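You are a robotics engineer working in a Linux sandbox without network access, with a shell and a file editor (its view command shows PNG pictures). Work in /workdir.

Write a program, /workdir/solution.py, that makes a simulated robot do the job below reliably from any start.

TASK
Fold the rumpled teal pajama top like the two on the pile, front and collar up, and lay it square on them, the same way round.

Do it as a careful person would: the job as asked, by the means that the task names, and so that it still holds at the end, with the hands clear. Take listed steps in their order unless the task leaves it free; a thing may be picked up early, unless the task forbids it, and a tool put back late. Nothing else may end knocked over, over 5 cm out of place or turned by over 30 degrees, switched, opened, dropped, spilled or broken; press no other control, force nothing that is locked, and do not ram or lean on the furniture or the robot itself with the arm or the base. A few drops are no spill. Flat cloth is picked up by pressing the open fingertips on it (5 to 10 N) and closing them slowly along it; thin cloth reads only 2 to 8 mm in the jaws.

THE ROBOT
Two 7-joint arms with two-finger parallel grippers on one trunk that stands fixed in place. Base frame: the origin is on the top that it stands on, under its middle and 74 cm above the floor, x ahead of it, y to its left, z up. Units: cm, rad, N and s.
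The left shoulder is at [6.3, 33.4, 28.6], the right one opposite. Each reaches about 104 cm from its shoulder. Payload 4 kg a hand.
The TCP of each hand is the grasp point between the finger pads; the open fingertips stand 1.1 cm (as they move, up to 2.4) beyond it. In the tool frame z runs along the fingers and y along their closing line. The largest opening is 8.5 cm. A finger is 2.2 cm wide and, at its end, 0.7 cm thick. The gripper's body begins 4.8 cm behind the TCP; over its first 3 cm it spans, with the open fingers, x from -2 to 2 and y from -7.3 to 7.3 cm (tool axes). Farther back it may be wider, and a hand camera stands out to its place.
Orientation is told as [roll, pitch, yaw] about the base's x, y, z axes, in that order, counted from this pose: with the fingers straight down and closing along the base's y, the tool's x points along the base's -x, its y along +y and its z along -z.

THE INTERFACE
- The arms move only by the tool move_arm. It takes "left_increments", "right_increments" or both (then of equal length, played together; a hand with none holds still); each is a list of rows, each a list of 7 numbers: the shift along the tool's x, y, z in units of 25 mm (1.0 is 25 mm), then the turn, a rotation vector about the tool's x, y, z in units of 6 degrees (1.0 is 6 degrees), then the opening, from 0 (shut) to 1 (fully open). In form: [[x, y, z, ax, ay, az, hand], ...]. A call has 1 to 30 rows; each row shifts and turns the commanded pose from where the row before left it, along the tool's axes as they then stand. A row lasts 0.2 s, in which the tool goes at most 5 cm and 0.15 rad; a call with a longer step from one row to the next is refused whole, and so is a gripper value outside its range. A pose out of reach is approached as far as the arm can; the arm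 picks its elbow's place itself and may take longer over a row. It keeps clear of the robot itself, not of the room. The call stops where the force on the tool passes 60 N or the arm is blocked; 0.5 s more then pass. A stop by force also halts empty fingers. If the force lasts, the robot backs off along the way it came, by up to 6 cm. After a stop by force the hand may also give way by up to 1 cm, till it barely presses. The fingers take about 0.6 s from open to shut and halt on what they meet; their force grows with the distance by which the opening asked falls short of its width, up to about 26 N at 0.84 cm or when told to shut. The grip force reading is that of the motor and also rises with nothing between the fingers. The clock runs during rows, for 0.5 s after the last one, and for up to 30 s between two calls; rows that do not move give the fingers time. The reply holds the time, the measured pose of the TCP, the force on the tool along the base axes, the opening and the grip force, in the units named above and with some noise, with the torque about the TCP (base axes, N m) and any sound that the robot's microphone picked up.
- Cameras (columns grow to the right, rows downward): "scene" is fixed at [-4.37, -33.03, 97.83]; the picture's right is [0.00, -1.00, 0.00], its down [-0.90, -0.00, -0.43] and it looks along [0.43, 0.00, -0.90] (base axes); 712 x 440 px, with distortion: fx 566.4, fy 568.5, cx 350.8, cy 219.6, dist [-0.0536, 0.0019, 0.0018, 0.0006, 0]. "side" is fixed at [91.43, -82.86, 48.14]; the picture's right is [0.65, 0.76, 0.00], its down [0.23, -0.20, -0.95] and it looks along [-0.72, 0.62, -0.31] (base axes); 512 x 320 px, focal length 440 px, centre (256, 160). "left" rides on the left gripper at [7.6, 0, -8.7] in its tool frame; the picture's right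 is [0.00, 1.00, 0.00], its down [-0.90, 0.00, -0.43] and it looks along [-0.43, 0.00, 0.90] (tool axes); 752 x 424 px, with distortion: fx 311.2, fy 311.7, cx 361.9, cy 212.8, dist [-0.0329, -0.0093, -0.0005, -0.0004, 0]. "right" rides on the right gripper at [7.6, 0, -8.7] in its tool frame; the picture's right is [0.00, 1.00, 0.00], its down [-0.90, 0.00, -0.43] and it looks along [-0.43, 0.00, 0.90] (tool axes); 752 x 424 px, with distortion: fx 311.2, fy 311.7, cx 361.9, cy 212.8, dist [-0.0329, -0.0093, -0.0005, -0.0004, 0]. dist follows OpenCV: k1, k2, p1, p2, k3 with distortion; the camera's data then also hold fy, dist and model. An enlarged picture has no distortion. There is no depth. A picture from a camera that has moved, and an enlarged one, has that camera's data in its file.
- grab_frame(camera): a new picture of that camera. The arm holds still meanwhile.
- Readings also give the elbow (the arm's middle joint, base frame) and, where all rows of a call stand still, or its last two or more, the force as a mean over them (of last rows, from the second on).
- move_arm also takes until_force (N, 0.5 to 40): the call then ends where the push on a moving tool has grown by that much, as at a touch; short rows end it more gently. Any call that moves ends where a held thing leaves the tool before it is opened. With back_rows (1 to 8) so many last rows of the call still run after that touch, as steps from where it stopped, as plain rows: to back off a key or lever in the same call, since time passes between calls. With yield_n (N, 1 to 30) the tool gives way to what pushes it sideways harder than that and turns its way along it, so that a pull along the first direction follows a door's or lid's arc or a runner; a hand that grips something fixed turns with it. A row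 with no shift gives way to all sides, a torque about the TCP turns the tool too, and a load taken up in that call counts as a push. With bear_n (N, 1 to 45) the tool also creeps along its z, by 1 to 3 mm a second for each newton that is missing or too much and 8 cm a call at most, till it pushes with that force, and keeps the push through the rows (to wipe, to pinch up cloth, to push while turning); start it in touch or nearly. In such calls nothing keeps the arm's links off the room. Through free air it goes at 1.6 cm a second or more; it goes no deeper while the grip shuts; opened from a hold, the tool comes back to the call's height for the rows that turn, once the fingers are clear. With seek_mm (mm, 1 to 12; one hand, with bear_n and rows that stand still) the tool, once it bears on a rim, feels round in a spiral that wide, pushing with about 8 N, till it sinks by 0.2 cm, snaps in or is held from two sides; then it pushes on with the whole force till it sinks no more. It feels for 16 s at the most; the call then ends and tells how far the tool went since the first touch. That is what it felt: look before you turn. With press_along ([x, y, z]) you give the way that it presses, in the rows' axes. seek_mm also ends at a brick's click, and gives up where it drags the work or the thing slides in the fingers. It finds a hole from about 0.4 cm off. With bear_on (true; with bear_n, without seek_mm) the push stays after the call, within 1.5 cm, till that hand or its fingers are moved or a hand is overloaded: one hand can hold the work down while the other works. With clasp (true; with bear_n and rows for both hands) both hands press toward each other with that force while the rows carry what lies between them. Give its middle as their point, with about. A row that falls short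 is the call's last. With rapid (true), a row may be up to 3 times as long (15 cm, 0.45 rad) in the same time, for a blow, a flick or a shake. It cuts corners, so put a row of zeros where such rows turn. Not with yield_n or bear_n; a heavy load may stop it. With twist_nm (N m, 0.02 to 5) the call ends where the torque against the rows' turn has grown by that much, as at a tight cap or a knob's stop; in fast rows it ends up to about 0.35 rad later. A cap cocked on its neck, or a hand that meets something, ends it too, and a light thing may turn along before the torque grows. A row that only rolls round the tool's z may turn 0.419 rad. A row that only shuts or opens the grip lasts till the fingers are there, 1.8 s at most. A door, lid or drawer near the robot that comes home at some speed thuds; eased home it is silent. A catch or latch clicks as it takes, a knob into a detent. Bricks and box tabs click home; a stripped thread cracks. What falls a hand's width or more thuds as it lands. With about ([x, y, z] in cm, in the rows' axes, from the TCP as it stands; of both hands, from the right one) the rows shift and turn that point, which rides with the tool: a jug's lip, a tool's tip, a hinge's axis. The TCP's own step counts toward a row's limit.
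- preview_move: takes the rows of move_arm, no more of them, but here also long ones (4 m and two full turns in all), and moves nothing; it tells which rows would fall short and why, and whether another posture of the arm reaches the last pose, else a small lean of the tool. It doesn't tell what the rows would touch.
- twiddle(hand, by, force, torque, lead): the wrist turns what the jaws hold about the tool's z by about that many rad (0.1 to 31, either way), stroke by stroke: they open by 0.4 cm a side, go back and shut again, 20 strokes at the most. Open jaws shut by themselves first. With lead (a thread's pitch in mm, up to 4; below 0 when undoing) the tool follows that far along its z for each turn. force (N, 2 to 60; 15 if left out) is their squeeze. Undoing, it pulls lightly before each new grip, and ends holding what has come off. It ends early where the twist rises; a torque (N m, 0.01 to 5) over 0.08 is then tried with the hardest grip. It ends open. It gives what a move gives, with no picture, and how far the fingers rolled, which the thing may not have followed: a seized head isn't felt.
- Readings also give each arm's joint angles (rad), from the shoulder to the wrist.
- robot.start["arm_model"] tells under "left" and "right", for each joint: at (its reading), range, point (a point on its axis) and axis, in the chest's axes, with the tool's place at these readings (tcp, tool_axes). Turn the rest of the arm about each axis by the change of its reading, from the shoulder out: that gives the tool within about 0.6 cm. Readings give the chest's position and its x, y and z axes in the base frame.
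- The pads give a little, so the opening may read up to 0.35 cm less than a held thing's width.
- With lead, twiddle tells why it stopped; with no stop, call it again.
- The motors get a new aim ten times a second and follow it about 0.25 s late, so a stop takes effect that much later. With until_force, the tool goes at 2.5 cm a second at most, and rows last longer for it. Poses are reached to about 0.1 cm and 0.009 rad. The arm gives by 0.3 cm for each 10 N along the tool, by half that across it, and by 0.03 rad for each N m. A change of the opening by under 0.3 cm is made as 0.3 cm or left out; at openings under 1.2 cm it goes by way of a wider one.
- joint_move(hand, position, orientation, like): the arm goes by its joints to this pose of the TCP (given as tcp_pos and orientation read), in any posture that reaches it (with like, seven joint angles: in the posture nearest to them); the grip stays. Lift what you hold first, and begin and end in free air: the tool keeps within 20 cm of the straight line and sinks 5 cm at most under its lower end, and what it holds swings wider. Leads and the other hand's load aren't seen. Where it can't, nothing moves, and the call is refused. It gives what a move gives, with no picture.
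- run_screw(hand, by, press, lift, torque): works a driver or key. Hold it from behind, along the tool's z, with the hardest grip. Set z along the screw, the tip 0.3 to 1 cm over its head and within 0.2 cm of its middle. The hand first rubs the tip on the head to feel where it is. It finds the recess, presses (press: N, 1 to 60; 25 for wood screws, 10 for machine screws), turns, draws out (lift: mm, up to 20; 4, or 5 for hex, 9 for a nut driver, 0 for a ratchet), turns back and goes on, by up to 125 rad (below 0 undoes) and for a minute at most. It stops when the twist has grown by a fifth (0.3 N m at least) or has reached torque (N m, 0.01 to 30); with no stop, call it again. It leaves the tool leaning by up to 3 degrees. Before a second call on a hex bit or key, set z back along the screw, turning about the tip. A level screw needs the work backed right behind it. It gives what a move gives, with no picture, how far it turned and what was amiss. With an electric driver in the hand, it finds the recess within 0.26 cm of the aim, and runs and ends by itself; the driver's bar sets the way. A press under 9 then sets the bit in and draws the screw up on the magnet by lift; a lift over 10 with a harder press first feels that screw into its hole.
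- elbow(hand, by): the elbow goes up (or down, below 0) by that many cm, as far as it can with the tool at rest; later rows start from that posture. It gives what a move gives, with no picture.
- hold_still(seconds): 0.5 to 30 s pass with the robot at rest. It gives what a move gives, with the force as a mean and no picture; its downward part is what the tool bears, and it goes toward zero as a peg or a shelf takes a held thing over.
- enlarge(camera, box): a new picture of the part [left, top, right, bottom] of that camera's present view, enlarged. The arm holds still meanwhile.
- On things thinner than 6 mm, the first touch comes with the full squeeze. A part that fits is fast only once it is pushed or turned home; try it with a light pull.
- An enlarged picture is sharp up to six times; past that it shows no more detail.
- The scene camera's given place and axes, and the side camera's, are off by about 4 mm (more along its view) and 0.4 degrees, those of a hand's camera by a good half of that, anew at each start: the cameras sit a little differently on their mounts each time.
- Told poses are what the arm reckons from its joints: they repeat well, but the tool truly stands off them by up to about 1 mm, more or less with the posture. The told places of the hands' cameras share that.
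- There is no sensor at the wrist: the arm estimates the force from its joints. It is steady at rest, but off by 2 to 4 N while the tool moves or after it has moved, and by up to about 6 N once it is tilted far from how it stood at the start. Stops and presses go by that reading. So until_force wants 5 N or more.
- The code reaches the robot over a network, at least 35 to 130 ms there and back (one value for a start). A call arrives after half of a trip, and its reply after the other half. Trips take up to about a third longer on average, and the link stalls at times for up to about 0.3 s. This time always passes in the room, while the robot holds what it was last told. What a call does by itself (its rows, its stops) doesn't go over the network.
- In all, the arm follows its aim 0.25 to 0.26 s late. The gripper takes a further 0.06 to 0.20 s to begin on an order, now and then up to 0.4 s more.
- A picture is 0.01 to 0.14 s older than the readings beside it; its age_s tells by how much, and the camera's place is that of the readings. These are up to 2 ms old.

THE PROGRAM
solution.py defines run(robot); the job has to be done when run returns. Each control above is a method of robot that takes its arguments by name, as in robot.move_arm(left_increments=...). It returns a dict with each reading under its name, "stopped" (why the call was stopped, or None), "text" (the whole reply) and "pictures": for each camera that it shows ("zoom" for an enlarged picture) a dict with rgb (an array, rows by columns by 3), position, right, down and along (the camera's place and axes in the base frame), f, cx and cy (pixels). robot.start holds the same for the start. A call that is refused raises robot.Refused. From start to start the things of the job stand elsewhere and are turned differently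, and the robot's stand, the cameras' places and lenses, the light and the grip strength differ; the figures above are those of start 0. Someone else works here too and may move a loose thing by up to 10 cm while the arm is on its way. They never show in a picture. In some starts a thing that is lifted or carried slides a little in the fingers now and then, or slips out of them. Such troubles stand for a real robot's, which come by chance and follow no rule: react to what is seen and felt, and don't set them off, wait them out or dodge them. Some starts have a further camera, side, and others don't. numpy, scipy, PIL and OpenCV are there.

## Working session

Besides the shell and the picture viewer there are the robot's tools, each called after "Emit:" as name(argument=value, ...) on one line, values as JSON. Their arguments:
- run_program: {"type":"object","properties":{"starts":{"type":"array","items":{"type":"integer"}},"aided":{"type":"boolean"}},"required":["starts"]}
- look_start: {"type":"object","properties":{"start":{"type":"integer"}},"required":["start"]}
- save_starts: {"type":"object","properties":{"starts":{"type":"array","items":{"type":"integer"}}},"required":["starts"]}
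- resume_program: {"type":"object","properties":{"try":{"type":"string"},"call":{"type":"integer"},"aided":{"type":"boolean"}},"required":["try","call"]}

Start 0 reads:
time: 0.0
left_tcp_pos: [45.96, -1.87, 36.24]
left_orientation: [0.0, 0.0, 0.0]
left_force: [0.0, 0.0, 0.0]
left_wrist_torque: [0.0, 0.0, 0.0]
left_finger_gap: 8.51
left_grasp_force: 0.1
left_joint angles: [0.616, 0.553, -0.209, 0.942, 0.11, 1.655, 2.358]
left_elbow: [24.3, 20.71, 64.49]
right_tcp_pos: [42.37, -65.54, 31.43]
right_orientation: [-0.003, -0.002, 0.0]
right_force: [0.0, 0.0, 0.0]
right_wrist_torque: [0.0, 0.0, 0.0]
right_finger_gap: 8.51
right_grasp_force: 0.0
right_joint angles: [-0.461, 0.443, 0.44, 1.295, -0.185, 1.44, -2.255]
right_elbow: [22.1, -41.69, 66.5]
chest position: [-0.0, -0.0, 28.57]
chest axes: [[1.0, -0.0004, 0.0], [0.0004, 1.0, 0.0], [0.0, 0.0, 1.0]]
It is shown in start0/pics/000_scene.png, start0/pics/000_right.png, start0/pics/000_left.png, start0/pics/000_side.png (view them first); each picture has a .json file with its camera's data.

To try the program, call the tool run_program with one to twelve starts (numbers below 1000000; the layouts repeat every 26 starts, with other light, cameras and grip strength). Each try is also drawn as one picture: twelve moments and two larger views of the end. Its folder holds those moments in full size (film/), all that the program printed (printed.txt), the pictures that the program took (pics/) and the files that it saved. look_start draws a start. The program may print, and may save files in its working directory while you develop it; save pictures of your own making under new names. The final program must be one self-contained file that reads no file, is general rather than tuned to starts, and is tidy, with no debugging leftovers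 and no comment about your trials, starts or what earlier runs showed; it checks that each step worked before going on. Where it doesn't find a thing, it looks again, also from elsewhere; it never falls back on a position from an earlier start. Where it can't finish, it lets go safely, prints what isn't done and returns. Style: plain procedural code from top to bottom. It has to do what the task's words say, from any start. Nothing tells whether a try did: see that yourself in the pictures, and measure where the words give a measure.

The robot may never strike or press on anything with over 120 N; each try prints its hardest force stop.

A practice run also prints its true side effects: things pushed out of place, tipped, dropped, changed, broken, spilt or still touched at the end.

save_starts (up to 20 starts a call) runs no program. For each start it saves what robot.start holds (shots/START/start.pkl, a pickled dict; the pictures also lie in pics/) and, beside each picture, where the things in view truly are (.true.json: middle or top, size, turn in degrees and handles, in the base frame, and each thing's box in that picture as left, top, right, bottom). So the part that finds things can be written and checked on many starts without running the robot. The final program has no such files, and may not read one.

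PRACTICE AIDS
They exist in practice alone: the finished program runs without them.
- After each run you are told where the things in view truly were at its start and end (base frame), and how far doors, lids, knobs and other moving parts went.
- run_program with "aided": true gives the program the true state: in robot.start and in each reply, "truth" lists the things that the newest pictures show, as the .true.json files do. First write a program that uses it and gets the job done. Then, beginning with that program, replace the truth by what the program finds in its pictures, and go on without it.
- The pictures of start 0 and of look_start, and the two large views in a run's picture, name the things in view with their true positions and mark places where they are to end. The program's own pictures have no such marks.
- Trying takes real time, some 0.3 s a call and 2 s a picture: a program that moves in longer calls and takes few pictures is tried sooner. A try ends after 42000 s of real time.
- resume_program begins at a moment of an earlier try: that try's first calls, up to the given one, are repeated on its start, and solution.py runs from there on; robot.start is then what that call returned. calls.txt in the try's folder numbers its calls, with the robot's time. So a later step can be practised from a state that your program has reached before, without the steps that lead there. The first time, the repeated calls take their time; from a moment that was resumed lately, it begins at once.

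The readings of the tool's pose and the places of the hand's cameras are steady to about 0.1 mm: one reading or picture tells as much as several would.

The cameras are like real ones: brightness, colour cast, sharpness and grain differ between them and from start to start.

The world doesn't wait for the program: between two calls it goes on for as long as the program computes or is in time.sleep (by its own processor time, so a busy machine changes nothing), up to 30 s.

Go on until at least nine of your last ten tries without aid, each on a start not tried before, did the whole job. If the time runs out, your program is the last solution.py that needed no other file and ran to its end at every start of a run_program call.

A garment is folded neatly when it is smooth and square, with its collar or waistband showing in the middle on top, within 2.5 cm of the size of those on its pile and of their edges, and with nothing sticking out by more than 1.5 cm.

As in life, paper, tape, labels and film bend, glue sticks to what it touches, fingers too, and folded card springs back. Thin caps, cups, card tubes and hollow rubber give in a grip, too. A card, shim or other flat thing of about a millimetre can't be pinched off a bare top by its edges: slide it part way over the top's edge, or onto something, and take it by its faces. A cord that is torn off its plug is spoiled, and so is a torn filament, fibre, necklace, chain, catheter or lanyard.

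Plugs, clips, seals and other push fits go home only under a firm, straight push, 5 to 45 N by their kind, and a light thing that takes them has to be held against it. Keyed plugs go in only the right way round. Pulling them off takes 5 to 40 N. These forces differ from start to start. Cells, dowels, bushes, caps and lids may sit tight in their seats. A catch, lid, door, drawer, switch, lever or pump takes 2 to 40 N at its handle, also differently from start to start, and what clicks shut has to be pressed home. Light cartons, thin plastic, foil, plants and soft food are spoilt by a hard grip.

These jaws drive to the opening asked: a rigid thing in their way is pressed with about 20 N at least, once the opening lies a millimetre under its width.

```bash
cd /workdir; ls -laR . | head -50; cat start0/pics/*.json; nproc; free -g; python3 -V; pip list 2>/dev/null
```

```text
.:
total 16
drwxr-xr-x  4 agent agent 4096 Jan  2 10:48 .
drwxr-xr-x 22 root  root  4096 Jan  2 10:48 ..
drwxr-xr-x  2 agent agent 4096 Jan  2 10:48 pics
drwxr-xr-x  3 agent agent 4096 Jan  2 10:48 start0

./pics:
total 8
drwxr-xr-x 2 agent agent 4096 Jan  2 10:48 .
drwxr-xr-x 4 agent agent 4096 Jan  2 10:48 ..

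./start0:
total 12
drwxr-xr-x 3 agent agent 4096 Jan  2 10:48 .
drwxr-xr-x 4 agent agent 4096 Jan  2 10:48 ..
drwxr-xr-x 2 agent agent 4096 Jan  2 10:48 pics

./start0/pics:
total 1648
drwxr-xr-x 2 agent agent   4096 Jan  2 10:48 .
drwxr-xr-x 3 agent agent   4096 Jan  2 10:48 ..
-rw-r--r-- 1 agent agent    272 Jan  1  1970 000_left.json
-rw-r--r-- 1 agent agent 464065 Jan  1  1970 000_left.png
-rw-r--r-- 1 agent agent    274 Jan  1  1970 000_right.json
-rw-r--r-- 1 agent agent 449862 Jan  1  1970 000_right.png
-rw-r--r-- 1 agent agent    269 Jan  1  1970 000_scene.json
-rw-r--r-- 1 agent agent 460343 Jan  1  1970 000_scene.png
-rw-r--r-- 1 agent agent    195 Jan  1  1970 000_side.json
-rw-r--r-- 1 agent agent 281249 Jan  1  1970 000_side.png
{"position": [38.31, -1.91, 44.93], "right": [0.0003, 1.0, 0.0017], "down": [0.9027, -0.001, 0.4303], "along": [0.4303, 0.0014, -0.9027], "f": 311.2, "cx": 361.9, "cy": 212.8, "fy": 311.7, "dist": [-0.0329, -0.0093, -0.0005, -0.0004, 0], "model": "radial", "age_s": 0.034}{"position": [34.78, -65.57, 39.99], "right": [-0.0003, 1.0, -0.0009], "down": [0.902, 0.0006, 0.4317], "along": [0.4317, -0.0007, -0.902], "f": 311.2, "cx": 361.9, "cy": 212.8, "fy": 311.7, "dist": [-0.0329, -0.0093, -0.0005, -0.0004, 0], "model": "radial", "age_s": 0.029}{"position": [-4.37, -33.03, 97.83], "right": [0.0019, -1.0, 0.0], "down": [-0.903, -0.0017, -0.4296], "along": [0.4296, 0.0008, -0.903], "f": 566.4, "cx": 350.8, "cy": 219.6, "fy": 568.5, "dist": [-0.0536, 0.0019, 0.0018, 0.0006, 0], "model": "radial", "age_s": 0.024}{"position": [91.43, -82.86, 48.14], "right": [0.6515, 0.7586, 0.0], "down": [0.2349, -0.2018, -0.9508], "along": [-0.7213, 0.6195, -0.3097], "f": 439.6, "cx": 256.0, "cy": 160.0, "age_s": 0.025}2
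               total        used        free      shared  buff/cache   available
Mem:               3           0           3           0           0           3
Swap:              0           0           0
Python 3.13.15
```

View /workdir/start0/pics/000_scene.png

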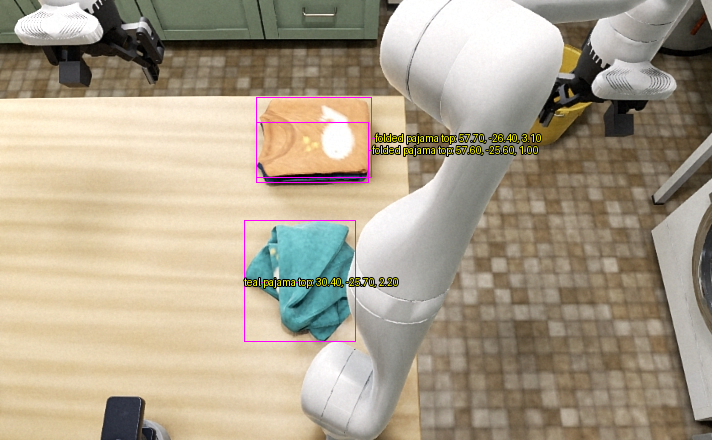

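View /workdir/start0/pics/000_right.png

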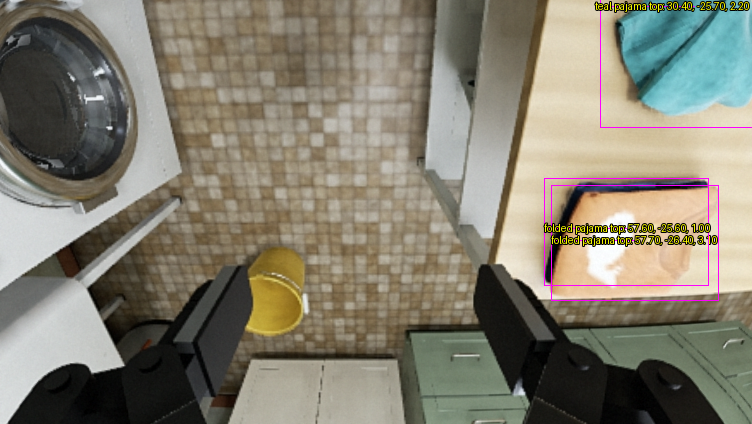

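View /workdir/start0/pics/000_left.png

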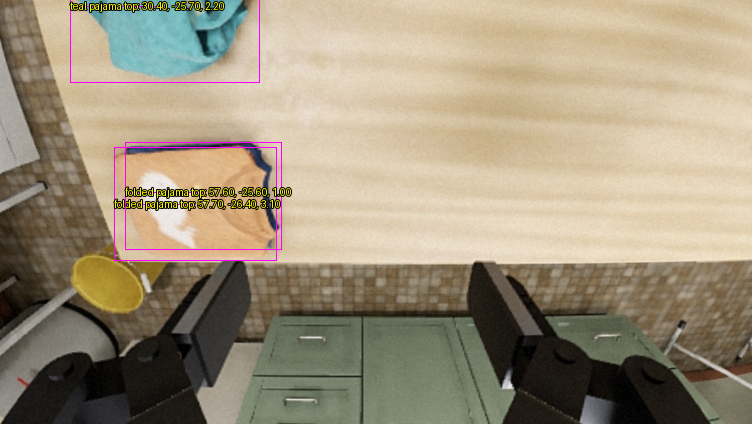

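View /workdir/start0/pics/000_side.png

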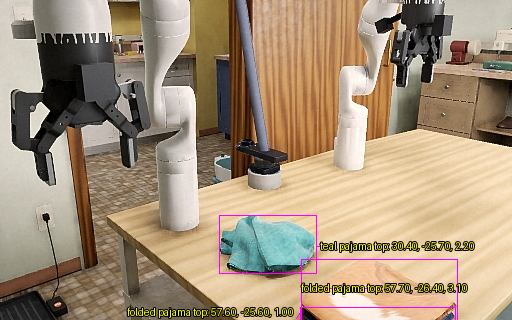

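Emit:
save_starts(starts=[0,1,2,3,4,5,6,7,8,9,10,11,12,13,14,15,16,17,18,19])

```text
shots/0: start.pkl, pics/000_scene.true.json, pics/000_right.true.json, pics/000_left.true.json, pics/000_side.true.json
shots/1: start.pkl, pics/000_scene.true.json, pics/000_right.true.json, pics/000_left.true.json, pics/000_side.true.json
shots/2: start.pkl, pics/000_scene.true.json, pics/000_right.true.json, pics/000_left.true.json, pics/000_side.true.json
shots/3: start.pkl, pics/000_scene.true.json, pics/000_right.true.json, pics/000_left.true.json, pics/000_side.true.json
shots/4: start.pkl, pics/000_scene.true.json, pics/000_right.true.json, pics/000_left.true.json, pics/000_side.true.json
shots/5: start.pkl, pics/000_scene.true.json, pics/000_right.true.json, pics/000_left.true.json, pics/000_side.true.json
shots/6: start.pkl, pics/000_scene.true.json, pics/000_right.true.json, pics/000_left.true.json, pics/000_side.true.json
shots/7: start.pkl, pics/000_scene.true.json, pics/000_right.true.json, pics/000_left.true.json, pics/000_side.true.json
shots/8: start.pkl, pics/000_scene.true.json, pics/000_right.true.json, pics/000_left.true.json, pics/000_side.true.json
shots/9: start.pkl, pics/000_scene.true.json, pics/000_right.true.json, pics/000_left.true.json, pics/000_side.true.json
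shots/10: start.pkl, pics/000_scene.true.json, pics/000_right.true.json, pics/000_left.true.json, pics/000_side.true.json
shots/11: start.pkl, pics/000_scene.true.json, pics/000_right.true.json, pics/000_left.true.json, pics/000_side.true.json
shots/12: start.pkl, pics/000_scene.true.json, pics/000_right.true.json, pics/000_left.true.json, pics/000_side.true.json
shots/13: start.pkl, pics/000_scene.true.json, pics/000_right.true.json, pics/000_left.true.json, pics/000_side.true.json
shots/14: start.pkl, pics/000_scene.true.json, pics/000_right.true.json, pics/000_left.true.json, pics/000_side.true.json
shots/15: start.pkl, pics/000_scene.true.json, pics/000_right.true.json, pics/000_left.true.json, pics/000_side.true.json
shots/16: start.pkl, pics/000_scene.true.json, pics/000_right.true.json, pics/000_left.true.json, pics/000_side.true.json
shots/17: start.pkl, pics/000_scene.true.json, pics/000_right.true.json, pics/000_left.true.json, pics/000_side.true.json
shots/18: start.pkl, pics/000_scene.true.json, pics/000_right.true.json, pics/000_left.true.json, pics/000_side.true.json
shots/19: start.pkl, pics/000_scene.true.json, pics/000_right.true.json, pics/000_left.true.json, pics/000_side.true.json
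```

Emit:
save_starts(starts=[20,21,22,23,24,25,26,27,28,29,30,31])

```text
shots/20: start.pkl, pics/000_scene.true.json, pics/000_right.true.json, pics/000_left.true.json, pics/000_side.true.json
shots/21: start.pkl, pics/000_scene.true.json, pics/000_right.true.json, pics/000_left.true.json, pics/000_side.true.json
shots/22: start.pkl, pics/000_scene.true.json, pics/000_right.true.json, pics/000_left.true.json, pics/000_side.true.json
shots/23: start.pkl, pics/000_scene.true.json, pics/000_right.true.json, pics/000_left.true.json, pics/000_side.true.json
shots/24: start.pkl, pics/000_scene.true.json, pics/000_right.true.json, pics/000_left.true.json, pics/000_side.true.json
shots/25: start.pkl, pics/000_scene.true.json, pics/000_right.true.json, pics/000_left.true.json, pics/000_side.true.json
shots/26: start.pkl, pics/000_scene.true.json, pics/000_right.true.json, pics/000_left.true.json, pics/000_side.true.json
shots/27: start.pkl, pics/000_scene.true.json, pics/000_right.true.json, pics/000_left.true.json, pics/000_side.true.json
shots/28: start.pkl, pics/000_scene.true.json, pics/000_right.true.json, pics/000_left.true.json, pics/000_side.true.json
shots/29: start.pkl, pics/000_scene.true.json, pics/000_right.true.json, pics/000_left.true.json, pics/000_side.true.json
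shots/30: start.pkl, pics/000_scene.true.json, pics/000_right.true.json, pics/000_left.true.json, pics/000_side.true.json
shots/31: start.pkl, pics/000_scene.true.json, pics/000_right.true.json, pics/000_left.true.json, pics/000_side.true.json
```

```bash
cd /workdir; ls shots/0/pics; cat shots/0/pics/000_scene.true.json; python3 -c "
import pickle,json,numpy as np
d=pickle.load(open('shots/0/start.pkl','rb'))
for k,v in d.items():
    if k=='pictures':
        for c,p in v.items(): print(c,{a:(b if a!='rgb' else b.shape) for a,b in p.items()})
    else: print(k,v)
for s in range(32):
    d=pickle.load(open(f'shots/{s}/start.pkl','rb'))
    t=json.load(open(f'shots/{s}/pics/000_scene.true.json'))
    print(s,d['left_tcp_pos'],d['right_tcp_pos'],d['chest position'] if 'chest position' in d else '',d['pictures']['scene']['position'],list(d['pictures']))
"
python3 -c "
import cv2,numpy as np
for k in range(3):
    ims=[cv2.putText(cv2.imread(f'/workdir/shots/{s}/pics/000_scene.png'),str(s),(10,40),0,1.3,(0,0,255),3) for s in range(9*k,9*k+9)]
    cv2.imwrite(f'/tmp/m{k}.jpg',np.vstack([np.hstack(ims[3*i:3*i+3]) for i in range(3)]))
import scipy;print(cv2.__version__,scipy.__version__,np.__version__)
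"; which gcc g++ cc clang; python3 -c "help('modules')" 2>/dev/null | tail -90
```

```text
000_left.json
000_left.png
000_left.true.json
000_right.json
000_right.png
000_right.true.json
000_scene.json
000_scene.png
000_scene.true.json
000_side.json
000_side.png
000_side.true.json
{"time_s": 0.0, "things": [{"name": "teal pajama top", "centre": [30.4, -25.7, 2.2], "corners": [[30.1, -36.9, 1.5], [39.8, -27.1, 1.7], [29.3, -14.7, 1.1], [18.0, -29.1, 0.5]], "top_z": 6.5, "own_corners": [[31.8, -31.1, 0.3], [29.9, -25.2, 0.2], [37.1, -23.6, 0.1], [18.3, -28.0, 0.2]], "lies_open": 0.22, "neck": [27.8, -20.6, 0.2], "box": [244, 220, 355, 341]}, {"name": "folded pajama top", "centre": [57.7, -26.4, 3.1], "size": [18.9, 22.9, 2.1], "yaw": 1.0, "tilt": 0, "foot_top_z": [2.1, 4.2], "box": [256, 97, 371, 177]}, {"name": "folded pajama top", "centre": [57.6, -25.6, 1.0], "size": [18.9, 22.9, 2.1], "yaw": -1.0, "tilt": 0, "foot_top_z": [-0.2, 2.2], "box": [256, 122, 368, 182]}]}stopped None
text time: 0.0
left_tcp_pos: [45.96, -1.87, 36.24]
left_orientation: [0.0, 0.0, 0.0]
left_force: [0.0, 0.0, 0.0]
left_wrist_torque: [0.0, 0.0, 0.0]
left_finger_gap: 8.51
left_grasp_force: 0.1
left_joint angles: [0.616, 0.553, -0.209, 0.942, 0.11, 1.655, 2.358]
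left_elbow: [24.3, 20.71, 64.49]
right_tcp_pos: [42.37, -65.54, 31.43]
right_orientation: [-0.003, -0.002, 0.0]
right_force: [0.0, 0.0, 0.0]
right_wrist_torque: [0.0, 0.0, 0.0]
right_finger_gap: 8.51
right_grasp_force: 0.0
right_joint angles: [-0.461, 0.443, 0.44, 1.295, -0.185, 1.44, -2.255]
right_elbow: [22.1, -41.69, 66.5]
chest position: [-0.0, -0.0, 28.57]
chest axes: [[1.0, -0.0004, 0.0], [0.0004, 1.0, 0.0], [0.0, 0.0, 1.0]]
time 0.0
left_tcp_pos [45.96, -1.87, 36.24]
left_orientation [0.0, 0.0, 0.0]
left_force [0.0, 0.0, 0.0]
left_wrist_torque [0.0, 0.0, 0.0]
left_finger_gap 8.51
left_grasp_force 0.1
left_joint angles [0.616, 0.553, -0.209, 0.942, 0.11, 1.655, 2.358]
left_elbow [24.3, 20.71, 64.49]
right_tcp_pos [42.37, -65.54, 31.43]
right_orientation [-0.003, -0.002, 0.0]
right_force [0.0, 0.0, 0.0]
right_wrist_torque [0.0, 0.0, 0.0]
right_finger_gap 8.51
right_grasp_force 0.0
right_joint angles [-0.461, 0.443, 0.44, 1.295, -0.185, 1.44, -2.255]
right_elbow [22.1, -41.69, 66.5]
chest position [-0.0, -0.0, 28.57]
chest axes [[1.0, -0.0004, 0.0], [0.0004, 1.0, 0.0], [0.0, 0.0, 1.0]]
scene {'position': array([ -4.37, -33.03,  97.83]), 'right': array([ 0.0019, -1.    ,  0.    ]), 'down': array([-0.903 , -0.0017, -0.4296]), 'along': array([ 4.296e-01,  8.000e-04, -9.030e-01]), 'f': 566.4, 'cx': 350.8, 'cy': 219.6, 'fy': 568.5, 'dist': array([-0.0536,  0.0019,  0.0018,  0.0006,  0.    ]), 'model': 'radial', 'age_s': 0.024, 'rgb': (440, 712, 3)}
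right {'position': array([ 34.78, -65.57,  39.99]), 'right': array([-3.e-04,  1.e+00, -9.e-04]), 'down': array([9.020e-01, 6.000e-04, 4.317e-01]), 'along': array([ 4.317e-01, -7.000e-04, -9.020e-01]), 'f': 311.2, 'cx': 361.9, 'cy': 212.8, 'fy': 311.7, 'dist': array([-0.0329, -0.0093, -0.0005, -0.0004,  0.    ]), 'model': 'radial', 'age_s': 0.029, 'rgb': (424, 752, 3)}
left {'position': array([38.31, -1.91, 44.93]), 'right': array([3.0e-04, 1.0e+00, 1.7e-03]), 'down': array([ 0.9027, -0.001 ,  0.4303]), 'along': array([ 0.4303,  0.0014, -0.9027]), 'f': 311.2, 'cx': 361.9, 'cy': 212.8, 'fy': 311.7, 'dist': array([-0.0329, -0.0093, -0.0005, -0.0004,  0.    ]), 'model': 'radial', 'age_s': 0.034, 'rgb': (424, 752, 3)}
side {'position': array([ 91.43, -82.86,  48.14]), 'right': array([0.6515, 0.7586, 0.    ]), 'down': array([ 0.2349, -0.2018, -0.9508]), 'along': array([-0.7213,  0.6195, -0.3097]), 'f': 439.6, 'cx': 256.0, 'cy': 160.0, 'age_s': 0.025, 'rgb': (320, 512, 3)}
arm_model {'left': {'at': [0.61575, 0.55257, -0.20874, 0.94265, 0.10961, 1.6551, 2.35707], 'range': [[-3.05433, 3.05433], [-2.19911, 2.19911], [-3.05433, 3.05433], [0.03491, 2.53073], [-3.05433, 3.05433], [-2.04204, 2.04204], [-3.05433, 3.05433]], 'point': [[6.0, 33.0, -12.83], [6.31, 33.44, 0.0], [15.69, 27.58, 17.91], [24.26, 20.76, 35.89], [38.5, 5.64, 37.72], [45.95, -1.84, 38.61], [45.95, -1.85, 21.87]], 'axis': [[0.0, 0.0, -1.0], [0.5776, 0.8163, 0.0], [0.4285, -0.3032, 0.8512], [0.709, 0.6967, -0.1087], [0.705, -0.7042, 0.0846], [0.7067, 0.7075, 0.0002], [0.0004, -0.0002, -1.0]], 'slides': [False, False, False, False, False, False, False], 'tcp': [45.95, -1.85, 7.66], 'tool_axes': [[-1.0, 0.0003, -0.0004], [0.0003, 1.0, -0.0002], [0.0004, -0.0002, -1.0]]}, 'right': {'at': [-0.46129, 0.44366, 0.44052, 1.29434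, -0.18553, 1.44007, -2.25427], 'range': [[-3.05433, 3.05433], [-2.19911, 2.19911], [-3.05433, 3.05433], [0.03491, 2.53073], [-3.05433, 3.05433], [-2.04204, 2.04204], [-3.05433, 3.05433]], 'point': [[6.0, -33.0, -12.83], [5.76, -33.48, 0.0], [13.56, -38.07, 19.0], [22.13, -41.69, 37.89], [35.66, -57.31, 35.12], [42.3, -65.45, 33.78], [42.35, -65.49, 17.03]], 'axis': [[0.0, 0.0, 1.0], [0.4451, 0.8955, 0.0], [-0.3844, 0.1911, -0.9032], [0.7475, 0.6385, -0.1831], [-0.6261, 0.7693, 0.127], [0.7756, 0.6312, -0.0002], [-0.002, 0.0028, 1.0]], 'slides': [False, False, False, False, False, False, False], 'tcp': [42.38, -65.53, 2.83], 'tool_axes': [[-1.0, 0.0003, -0.002], [0.0003, 1.0, -0.0028], [0.002, -0.0028, -1.0]]}}
0 [45.96, -1.87, 36.24] [42.37, -65.54, 31.43] [-0.0, -0.0, 28.57] [ -4.37 -33.03  97.83] ['scene', 'right', 'left', 'side']
1 [45.78, -4.64, 36.17] [43.61, -45.06, 32.72] [0.0, -0.01, 28.59] [ 68.79 -27.42  94.98] ['scene', 'right', 'left', 'side']
2 [45.1, -8.97, 29.15] [38.74, -49.41, 32.93] [-0.02, -0.02, 28.58] [ 38.72 -24.   100.03] ['scene', 'right', 'left', 'side']
3 [45.24, -8.46, 27.16] [35.53, -51.56, 33.7] [-0.01, 0.02, 28.57] [ 59.71 -60.66 124.11] ['scene', 'right', 'left', 'side']
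4 [42.08, 18.56, 34.25] [42.5, -17.55, 32.06] [0.01, 0.02, 28.58] [21.25  1.47 85.14] ['scene', 'right', 'left', 'side']
5 [45.91, -0.32, 36.24] [40.73, -43.77, 29.22] [0.02, 0.0, 28.6] [33.06 -8.47 92.49] ['scene', 'right', 'left', 'side']
6 [39.66, 58.9, 32.06] [37.01, 6.73, 34.02] [0.01, 0.0, 28.6] [-9.26 37.4  98.14] ['scene', 'right', 'left', 'side']
7 [45.58, -5.45, 36.26] [35.6, -51.61, 35.51] [0.01, 0.02, 28.57] [ 71.78 -50.31  91.8 ] ['scene', 'right', 'left', 'side']
8 [45.87, -2.83, 36.27] [41.77, -62.6, 27.5] [-0.0, 0.01, 28.57] [ 69.84 -36.29  96.07] ['scene', 'right', 'left', 'side']
9 [36.94, -7.21, 32.99] [35.4, -51.21, 34.08] [0.0, 0.0, 28.59] [ 11.63 -18.46  91.5 ] ['scene', 'right', 'left', 'side']
10 [37.27, -5.1, 34.23] [41.81, -52.7, 32.52] [0.01, 0.01, 28.61] [ 50.35 -25.67  92.79] ['scene', 'right', 'left', 'side']
11 [45.78, -4.13, 36.24] [40.89, -44.03, 30.63] [-0.0, 0.01, 28.59] [ 68.71 -20.82  92.77] ['scene', 'right', 'left', 'side']
12 [43.52, 14.83, 35.39] [48.48, -24.58, 26.9] [0.01, 0.0, 28.56] [23.93 -4.2  87.51] ['scene', 'right', 'left', 'side']
13 [53.75, -8.11, 32.7] [44.23, -60.87, 25.57] [0.0, 0.0, 28.56] [ 69.84 -59.47 125.89] ['scene', 'right', 'left', 'side']
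14 [45.52, -6.63, 36.29] [43.03, -61.71, 25.5] [0.01, -0.01, 28.59] [  6.54 -40.48  96.85] ['scene', 'right', 'left', 'side']
15 [41.92, 55.31, 29.45] [36.99, 6.92, 28.66] [-0.02, -0.01, 28.58] [71.02 33.54 89.65] ['scene', 'right', 'left', 'side']
16 [45.78, -4.07, 36.26] [36.23, -51.2, 35.72] [0.0, -0.01, 28.58] [ 20.88 -24.06  99.59] ['scene', 'right', 'left', 'side']
17 [41.64, 62.64, 29.51] [37.39, 4.09, 30.67] [-0.0, -0.0, 28.59] [66.08 44.83 92.52] ['scene', 'right', 'left', 'side']
18 [45.87, -2.95, 36.21] [38.53, -48.91, 33.67] [0.01, -0.01, 28.59] [ 76.57 -40.89  91.61] ['scene', 'right', 'left', 'side']
19 [45.95, 0.86, 36.24] [42.17, -58.09, 27.89] [-0.01, 0.01, 28.58] [ 53.84 -19.42 101.54] ['scene', 'right', 'left', 'side']
20 [43.11, 16.13, 34.98] [50.13, -21.03, 25.51] [0.02, -0.02, 28.58] [41.03  9.29 87.76] ['scene', 'right', 'left', 'side']
21 [45.8, -3.99, 36.26] [38.87, -46.98, 32.44] [-0.01, 0.01, 28.59] [ 71.71 -46.46  90.8 ] ['scene', 'right', 'left', 'side']
22 [45.89, -2.33, 36.25] [39.45, -49.08, 33.66] [0.0, 0.01, 28.57] [ 72.09 -16.77  92.39] ['scene', 'right', 'left', 'side']
23 [41.05, 20.73, 31.92] [49.8, -21.76, 26.3] [0.01, -0.0, 28.59] [19.58  2.43 90.52] ['scene', 'right', 'left', 'side']
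24 [43.3, 15.48, 28.99] [41.33, -20.22, 34.73] [0.0, -0.01, 28.57] [-15.11 -28.18 121.75] ['scene', 'right', 'left', 'side']
25 [51.34, 55.73, 25.55] [36.99, 7.06, 28.24] [0.01, 0.02, 28.58] [59.22 21.78 91.39] ['scene', 'right', 'left', 'side']
26 [45.24, -8.1, 29.67] [42.01, -51.98, 34.32] [-0.01, -0.0, 28.58] [ 27.7  -11.56 128.8 ] ['scene', 'right', 'left', 'side']
27 [46.0, -1.5, 36.24] [44.74, -47.09, 32.17] [0.01, 0.01, 28.59] [ 22.78 -19.75  92.22] ['scene', 'right', 'left', 'side']
28 [54.14, -4.91, 29.03] [44.88, -60.39, 29.18] [-0.0, -0.0, 28.59] [ 28.41 -31.51 106.7 ] ['scene', 'right', 'left', 'side']
29 [45.27, -7.81, 36.25] [40.86, -63.19, 27.66] [0.02, -0.01, 28.58] [ 75.   -37.86  91.98] ['scene', 'right', 'left', 'side']
30 [48.95, 23.61, 30.62] [49.98, -21.5, 27.0] [0.01, 0.0, 28.57] [15.21  4.73 86.45] ['scene', 'right', 'left', 'side']
31 [45.91, -3.17, 36.23] [42.54, -53.12, 36.13] [-0.0, -0.01, 28.59] [12.62 -5.89 93.61] ['scene', 'right', 'left', 'side']
4.12.0 1.16.1 2.3.5

Please wait a moment while I gather a list of all available modules...

OpenGL              _stat               fcntl               readline
PIL                 _statistics         filecmp             reprlib
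__future__          _string             fileinput           resource
__hello__           _strptime           fnmatch             rlcompleter
__phello__          _struct             fractions           robot_link
_abc                _suggestions        fsspec              runpy
_aix_support        _symtable           ftplib              sched
_android_support    _sysconfig          functools           scipy
_apple_support      _sysconfigdata__linux_x86_64-linux-gnu gc                  secrets
_ast                _testbuffer         genericpath         select
_asyncio            _testcapi           getopt              selectors
_bisect             _testclinic         getpass             shelve
_blake2             _testclinic_limited gettext             shlex
_bz2                _testexternalinspection glfw                shutil
_codecs             _testimportmultiple glob                signal
_codecs_cn          _testinternalcapi   graphlib            site
_codecs_hk          _testlimitedcapi    grp                 smtplib
_codecs_iso2022     _testmultiphase     gzip                socket
_codecs_jp          _testsinglephase    hashlib             socketserver
_codecs_kr          _thread             heapq               sqlite3
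_codecs_tw          _threading_local    hmac                sre_compile
_collections        _tokenize           html                sre_constants
_collections_abc    _tracemalloc        http                sre_parse
_colorize           _typing             idlelib             ssl
_compat_pickle      _uuid               imaplib             stat
_compression        _warnings           importlib           statistics
_contextvars        _weakref            importlib_resources string
_csv                _weakrefset         inspect             stringprep
_ctypes             _xxtestfuzz         io                  struct
_ctypes_test        _zoneinfo           ipaddress           subprocess
_curses             abc                 itertools           symtable
_curses_panel       absl                json                sys
_datetime           antigravity         keyword             sysconfig
_dbm                argparse            linecache           syslog
_decimal            array               locale              tabnanny
_elementtree        ast                 logging             tarfile
_functools          asyncio             lzma                tempfile
_gdbm               atexit              mailbox             termios
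_hashlib            base64              marshal             test
_heapq              bdb                 math                textwrap
_imp                binascii            mimetypes           this
_interpchannels     bisect              mmap                threading
_interpqueues       builtins            modulefinder        time
_interpreters       bz2                 mujoco              timeit
_io                 cProfile            multiprocessing     tkinter
_ios_support        calendar            netrc               token
_json               cmath               ntpath              tokenize
_locale             cmd                 nturl2path          tomllib
_lsprof             code                numbers             trace
_lzma               codecs              numpy               traceback
_markupbase         codeop              opcode              tracemalloc
_md5                collections         operator            tty
_multibytecodec     colorsys            optparse            turtle
_multiprocessing    compileall          os                  turtledemo
_opcode             concurrent          pathlib             types
_opcode_metadata    configparser        pdb                 typing
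_operator           contextlib          pickle              typing_extensions
_osx_support        contextvars         pickletools         unicodedata
_pickle             copy                pkgutil             unittest
_posixshmem         copyreg             platform            urllib
_posixsubprocess    csv                 plistlib            uuid
_py_abc             ctypes              poplib              venv
_pydatetime         curses              posix               warnings
_pydecimal          cv2                 posixpath           wave
_pyio               dataclasses         pprint              weakref
_pylong             datetime            profile             webbrowser
_pyrepl             dbm                 pstats              wsgiref
_queue              decimal             pty                 xml
_random             difflib             pwd                 xmlrpc
_sha1               dis                 py_compile          xxlimited
_sha2               doctest             pyclbr              xxlimited_35
_sha3               email               pydoc               xxsubtype
_signal             encodings           pydoc_data          zipapp
_sitebuiltins       ensurepip           pyexpat             zipfile
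_socket             enum                queue               zipimport
_sqlite3            errno               quopri              zipp
_sre                etils               random              zlib
_ssl                faulthandler        re                  zoneinfo

Enter any module name to get more help.  Or, type "modules spam" to search
for modules whose name or summary contain the string "spam".
which: no gcc in (/usr/local/sbin:/usr/local/bin:/usr/sbin:/usr/bin:/sbin:/bin)
which: no g++ in (/usr/local/sbin:/usr/local/bin:/usr/sbin:/usr/bin:/sbin:/bin)
which: no cc in (/usr/local/sbin:/usr/local/bin:/usr/sbin:/usr/bin:/sbin:/bin)
which: no clang in (/usr/local/sbin:/usr/local/bin:/usr/sbin:/usr/bin:/sbin:/bin)
```

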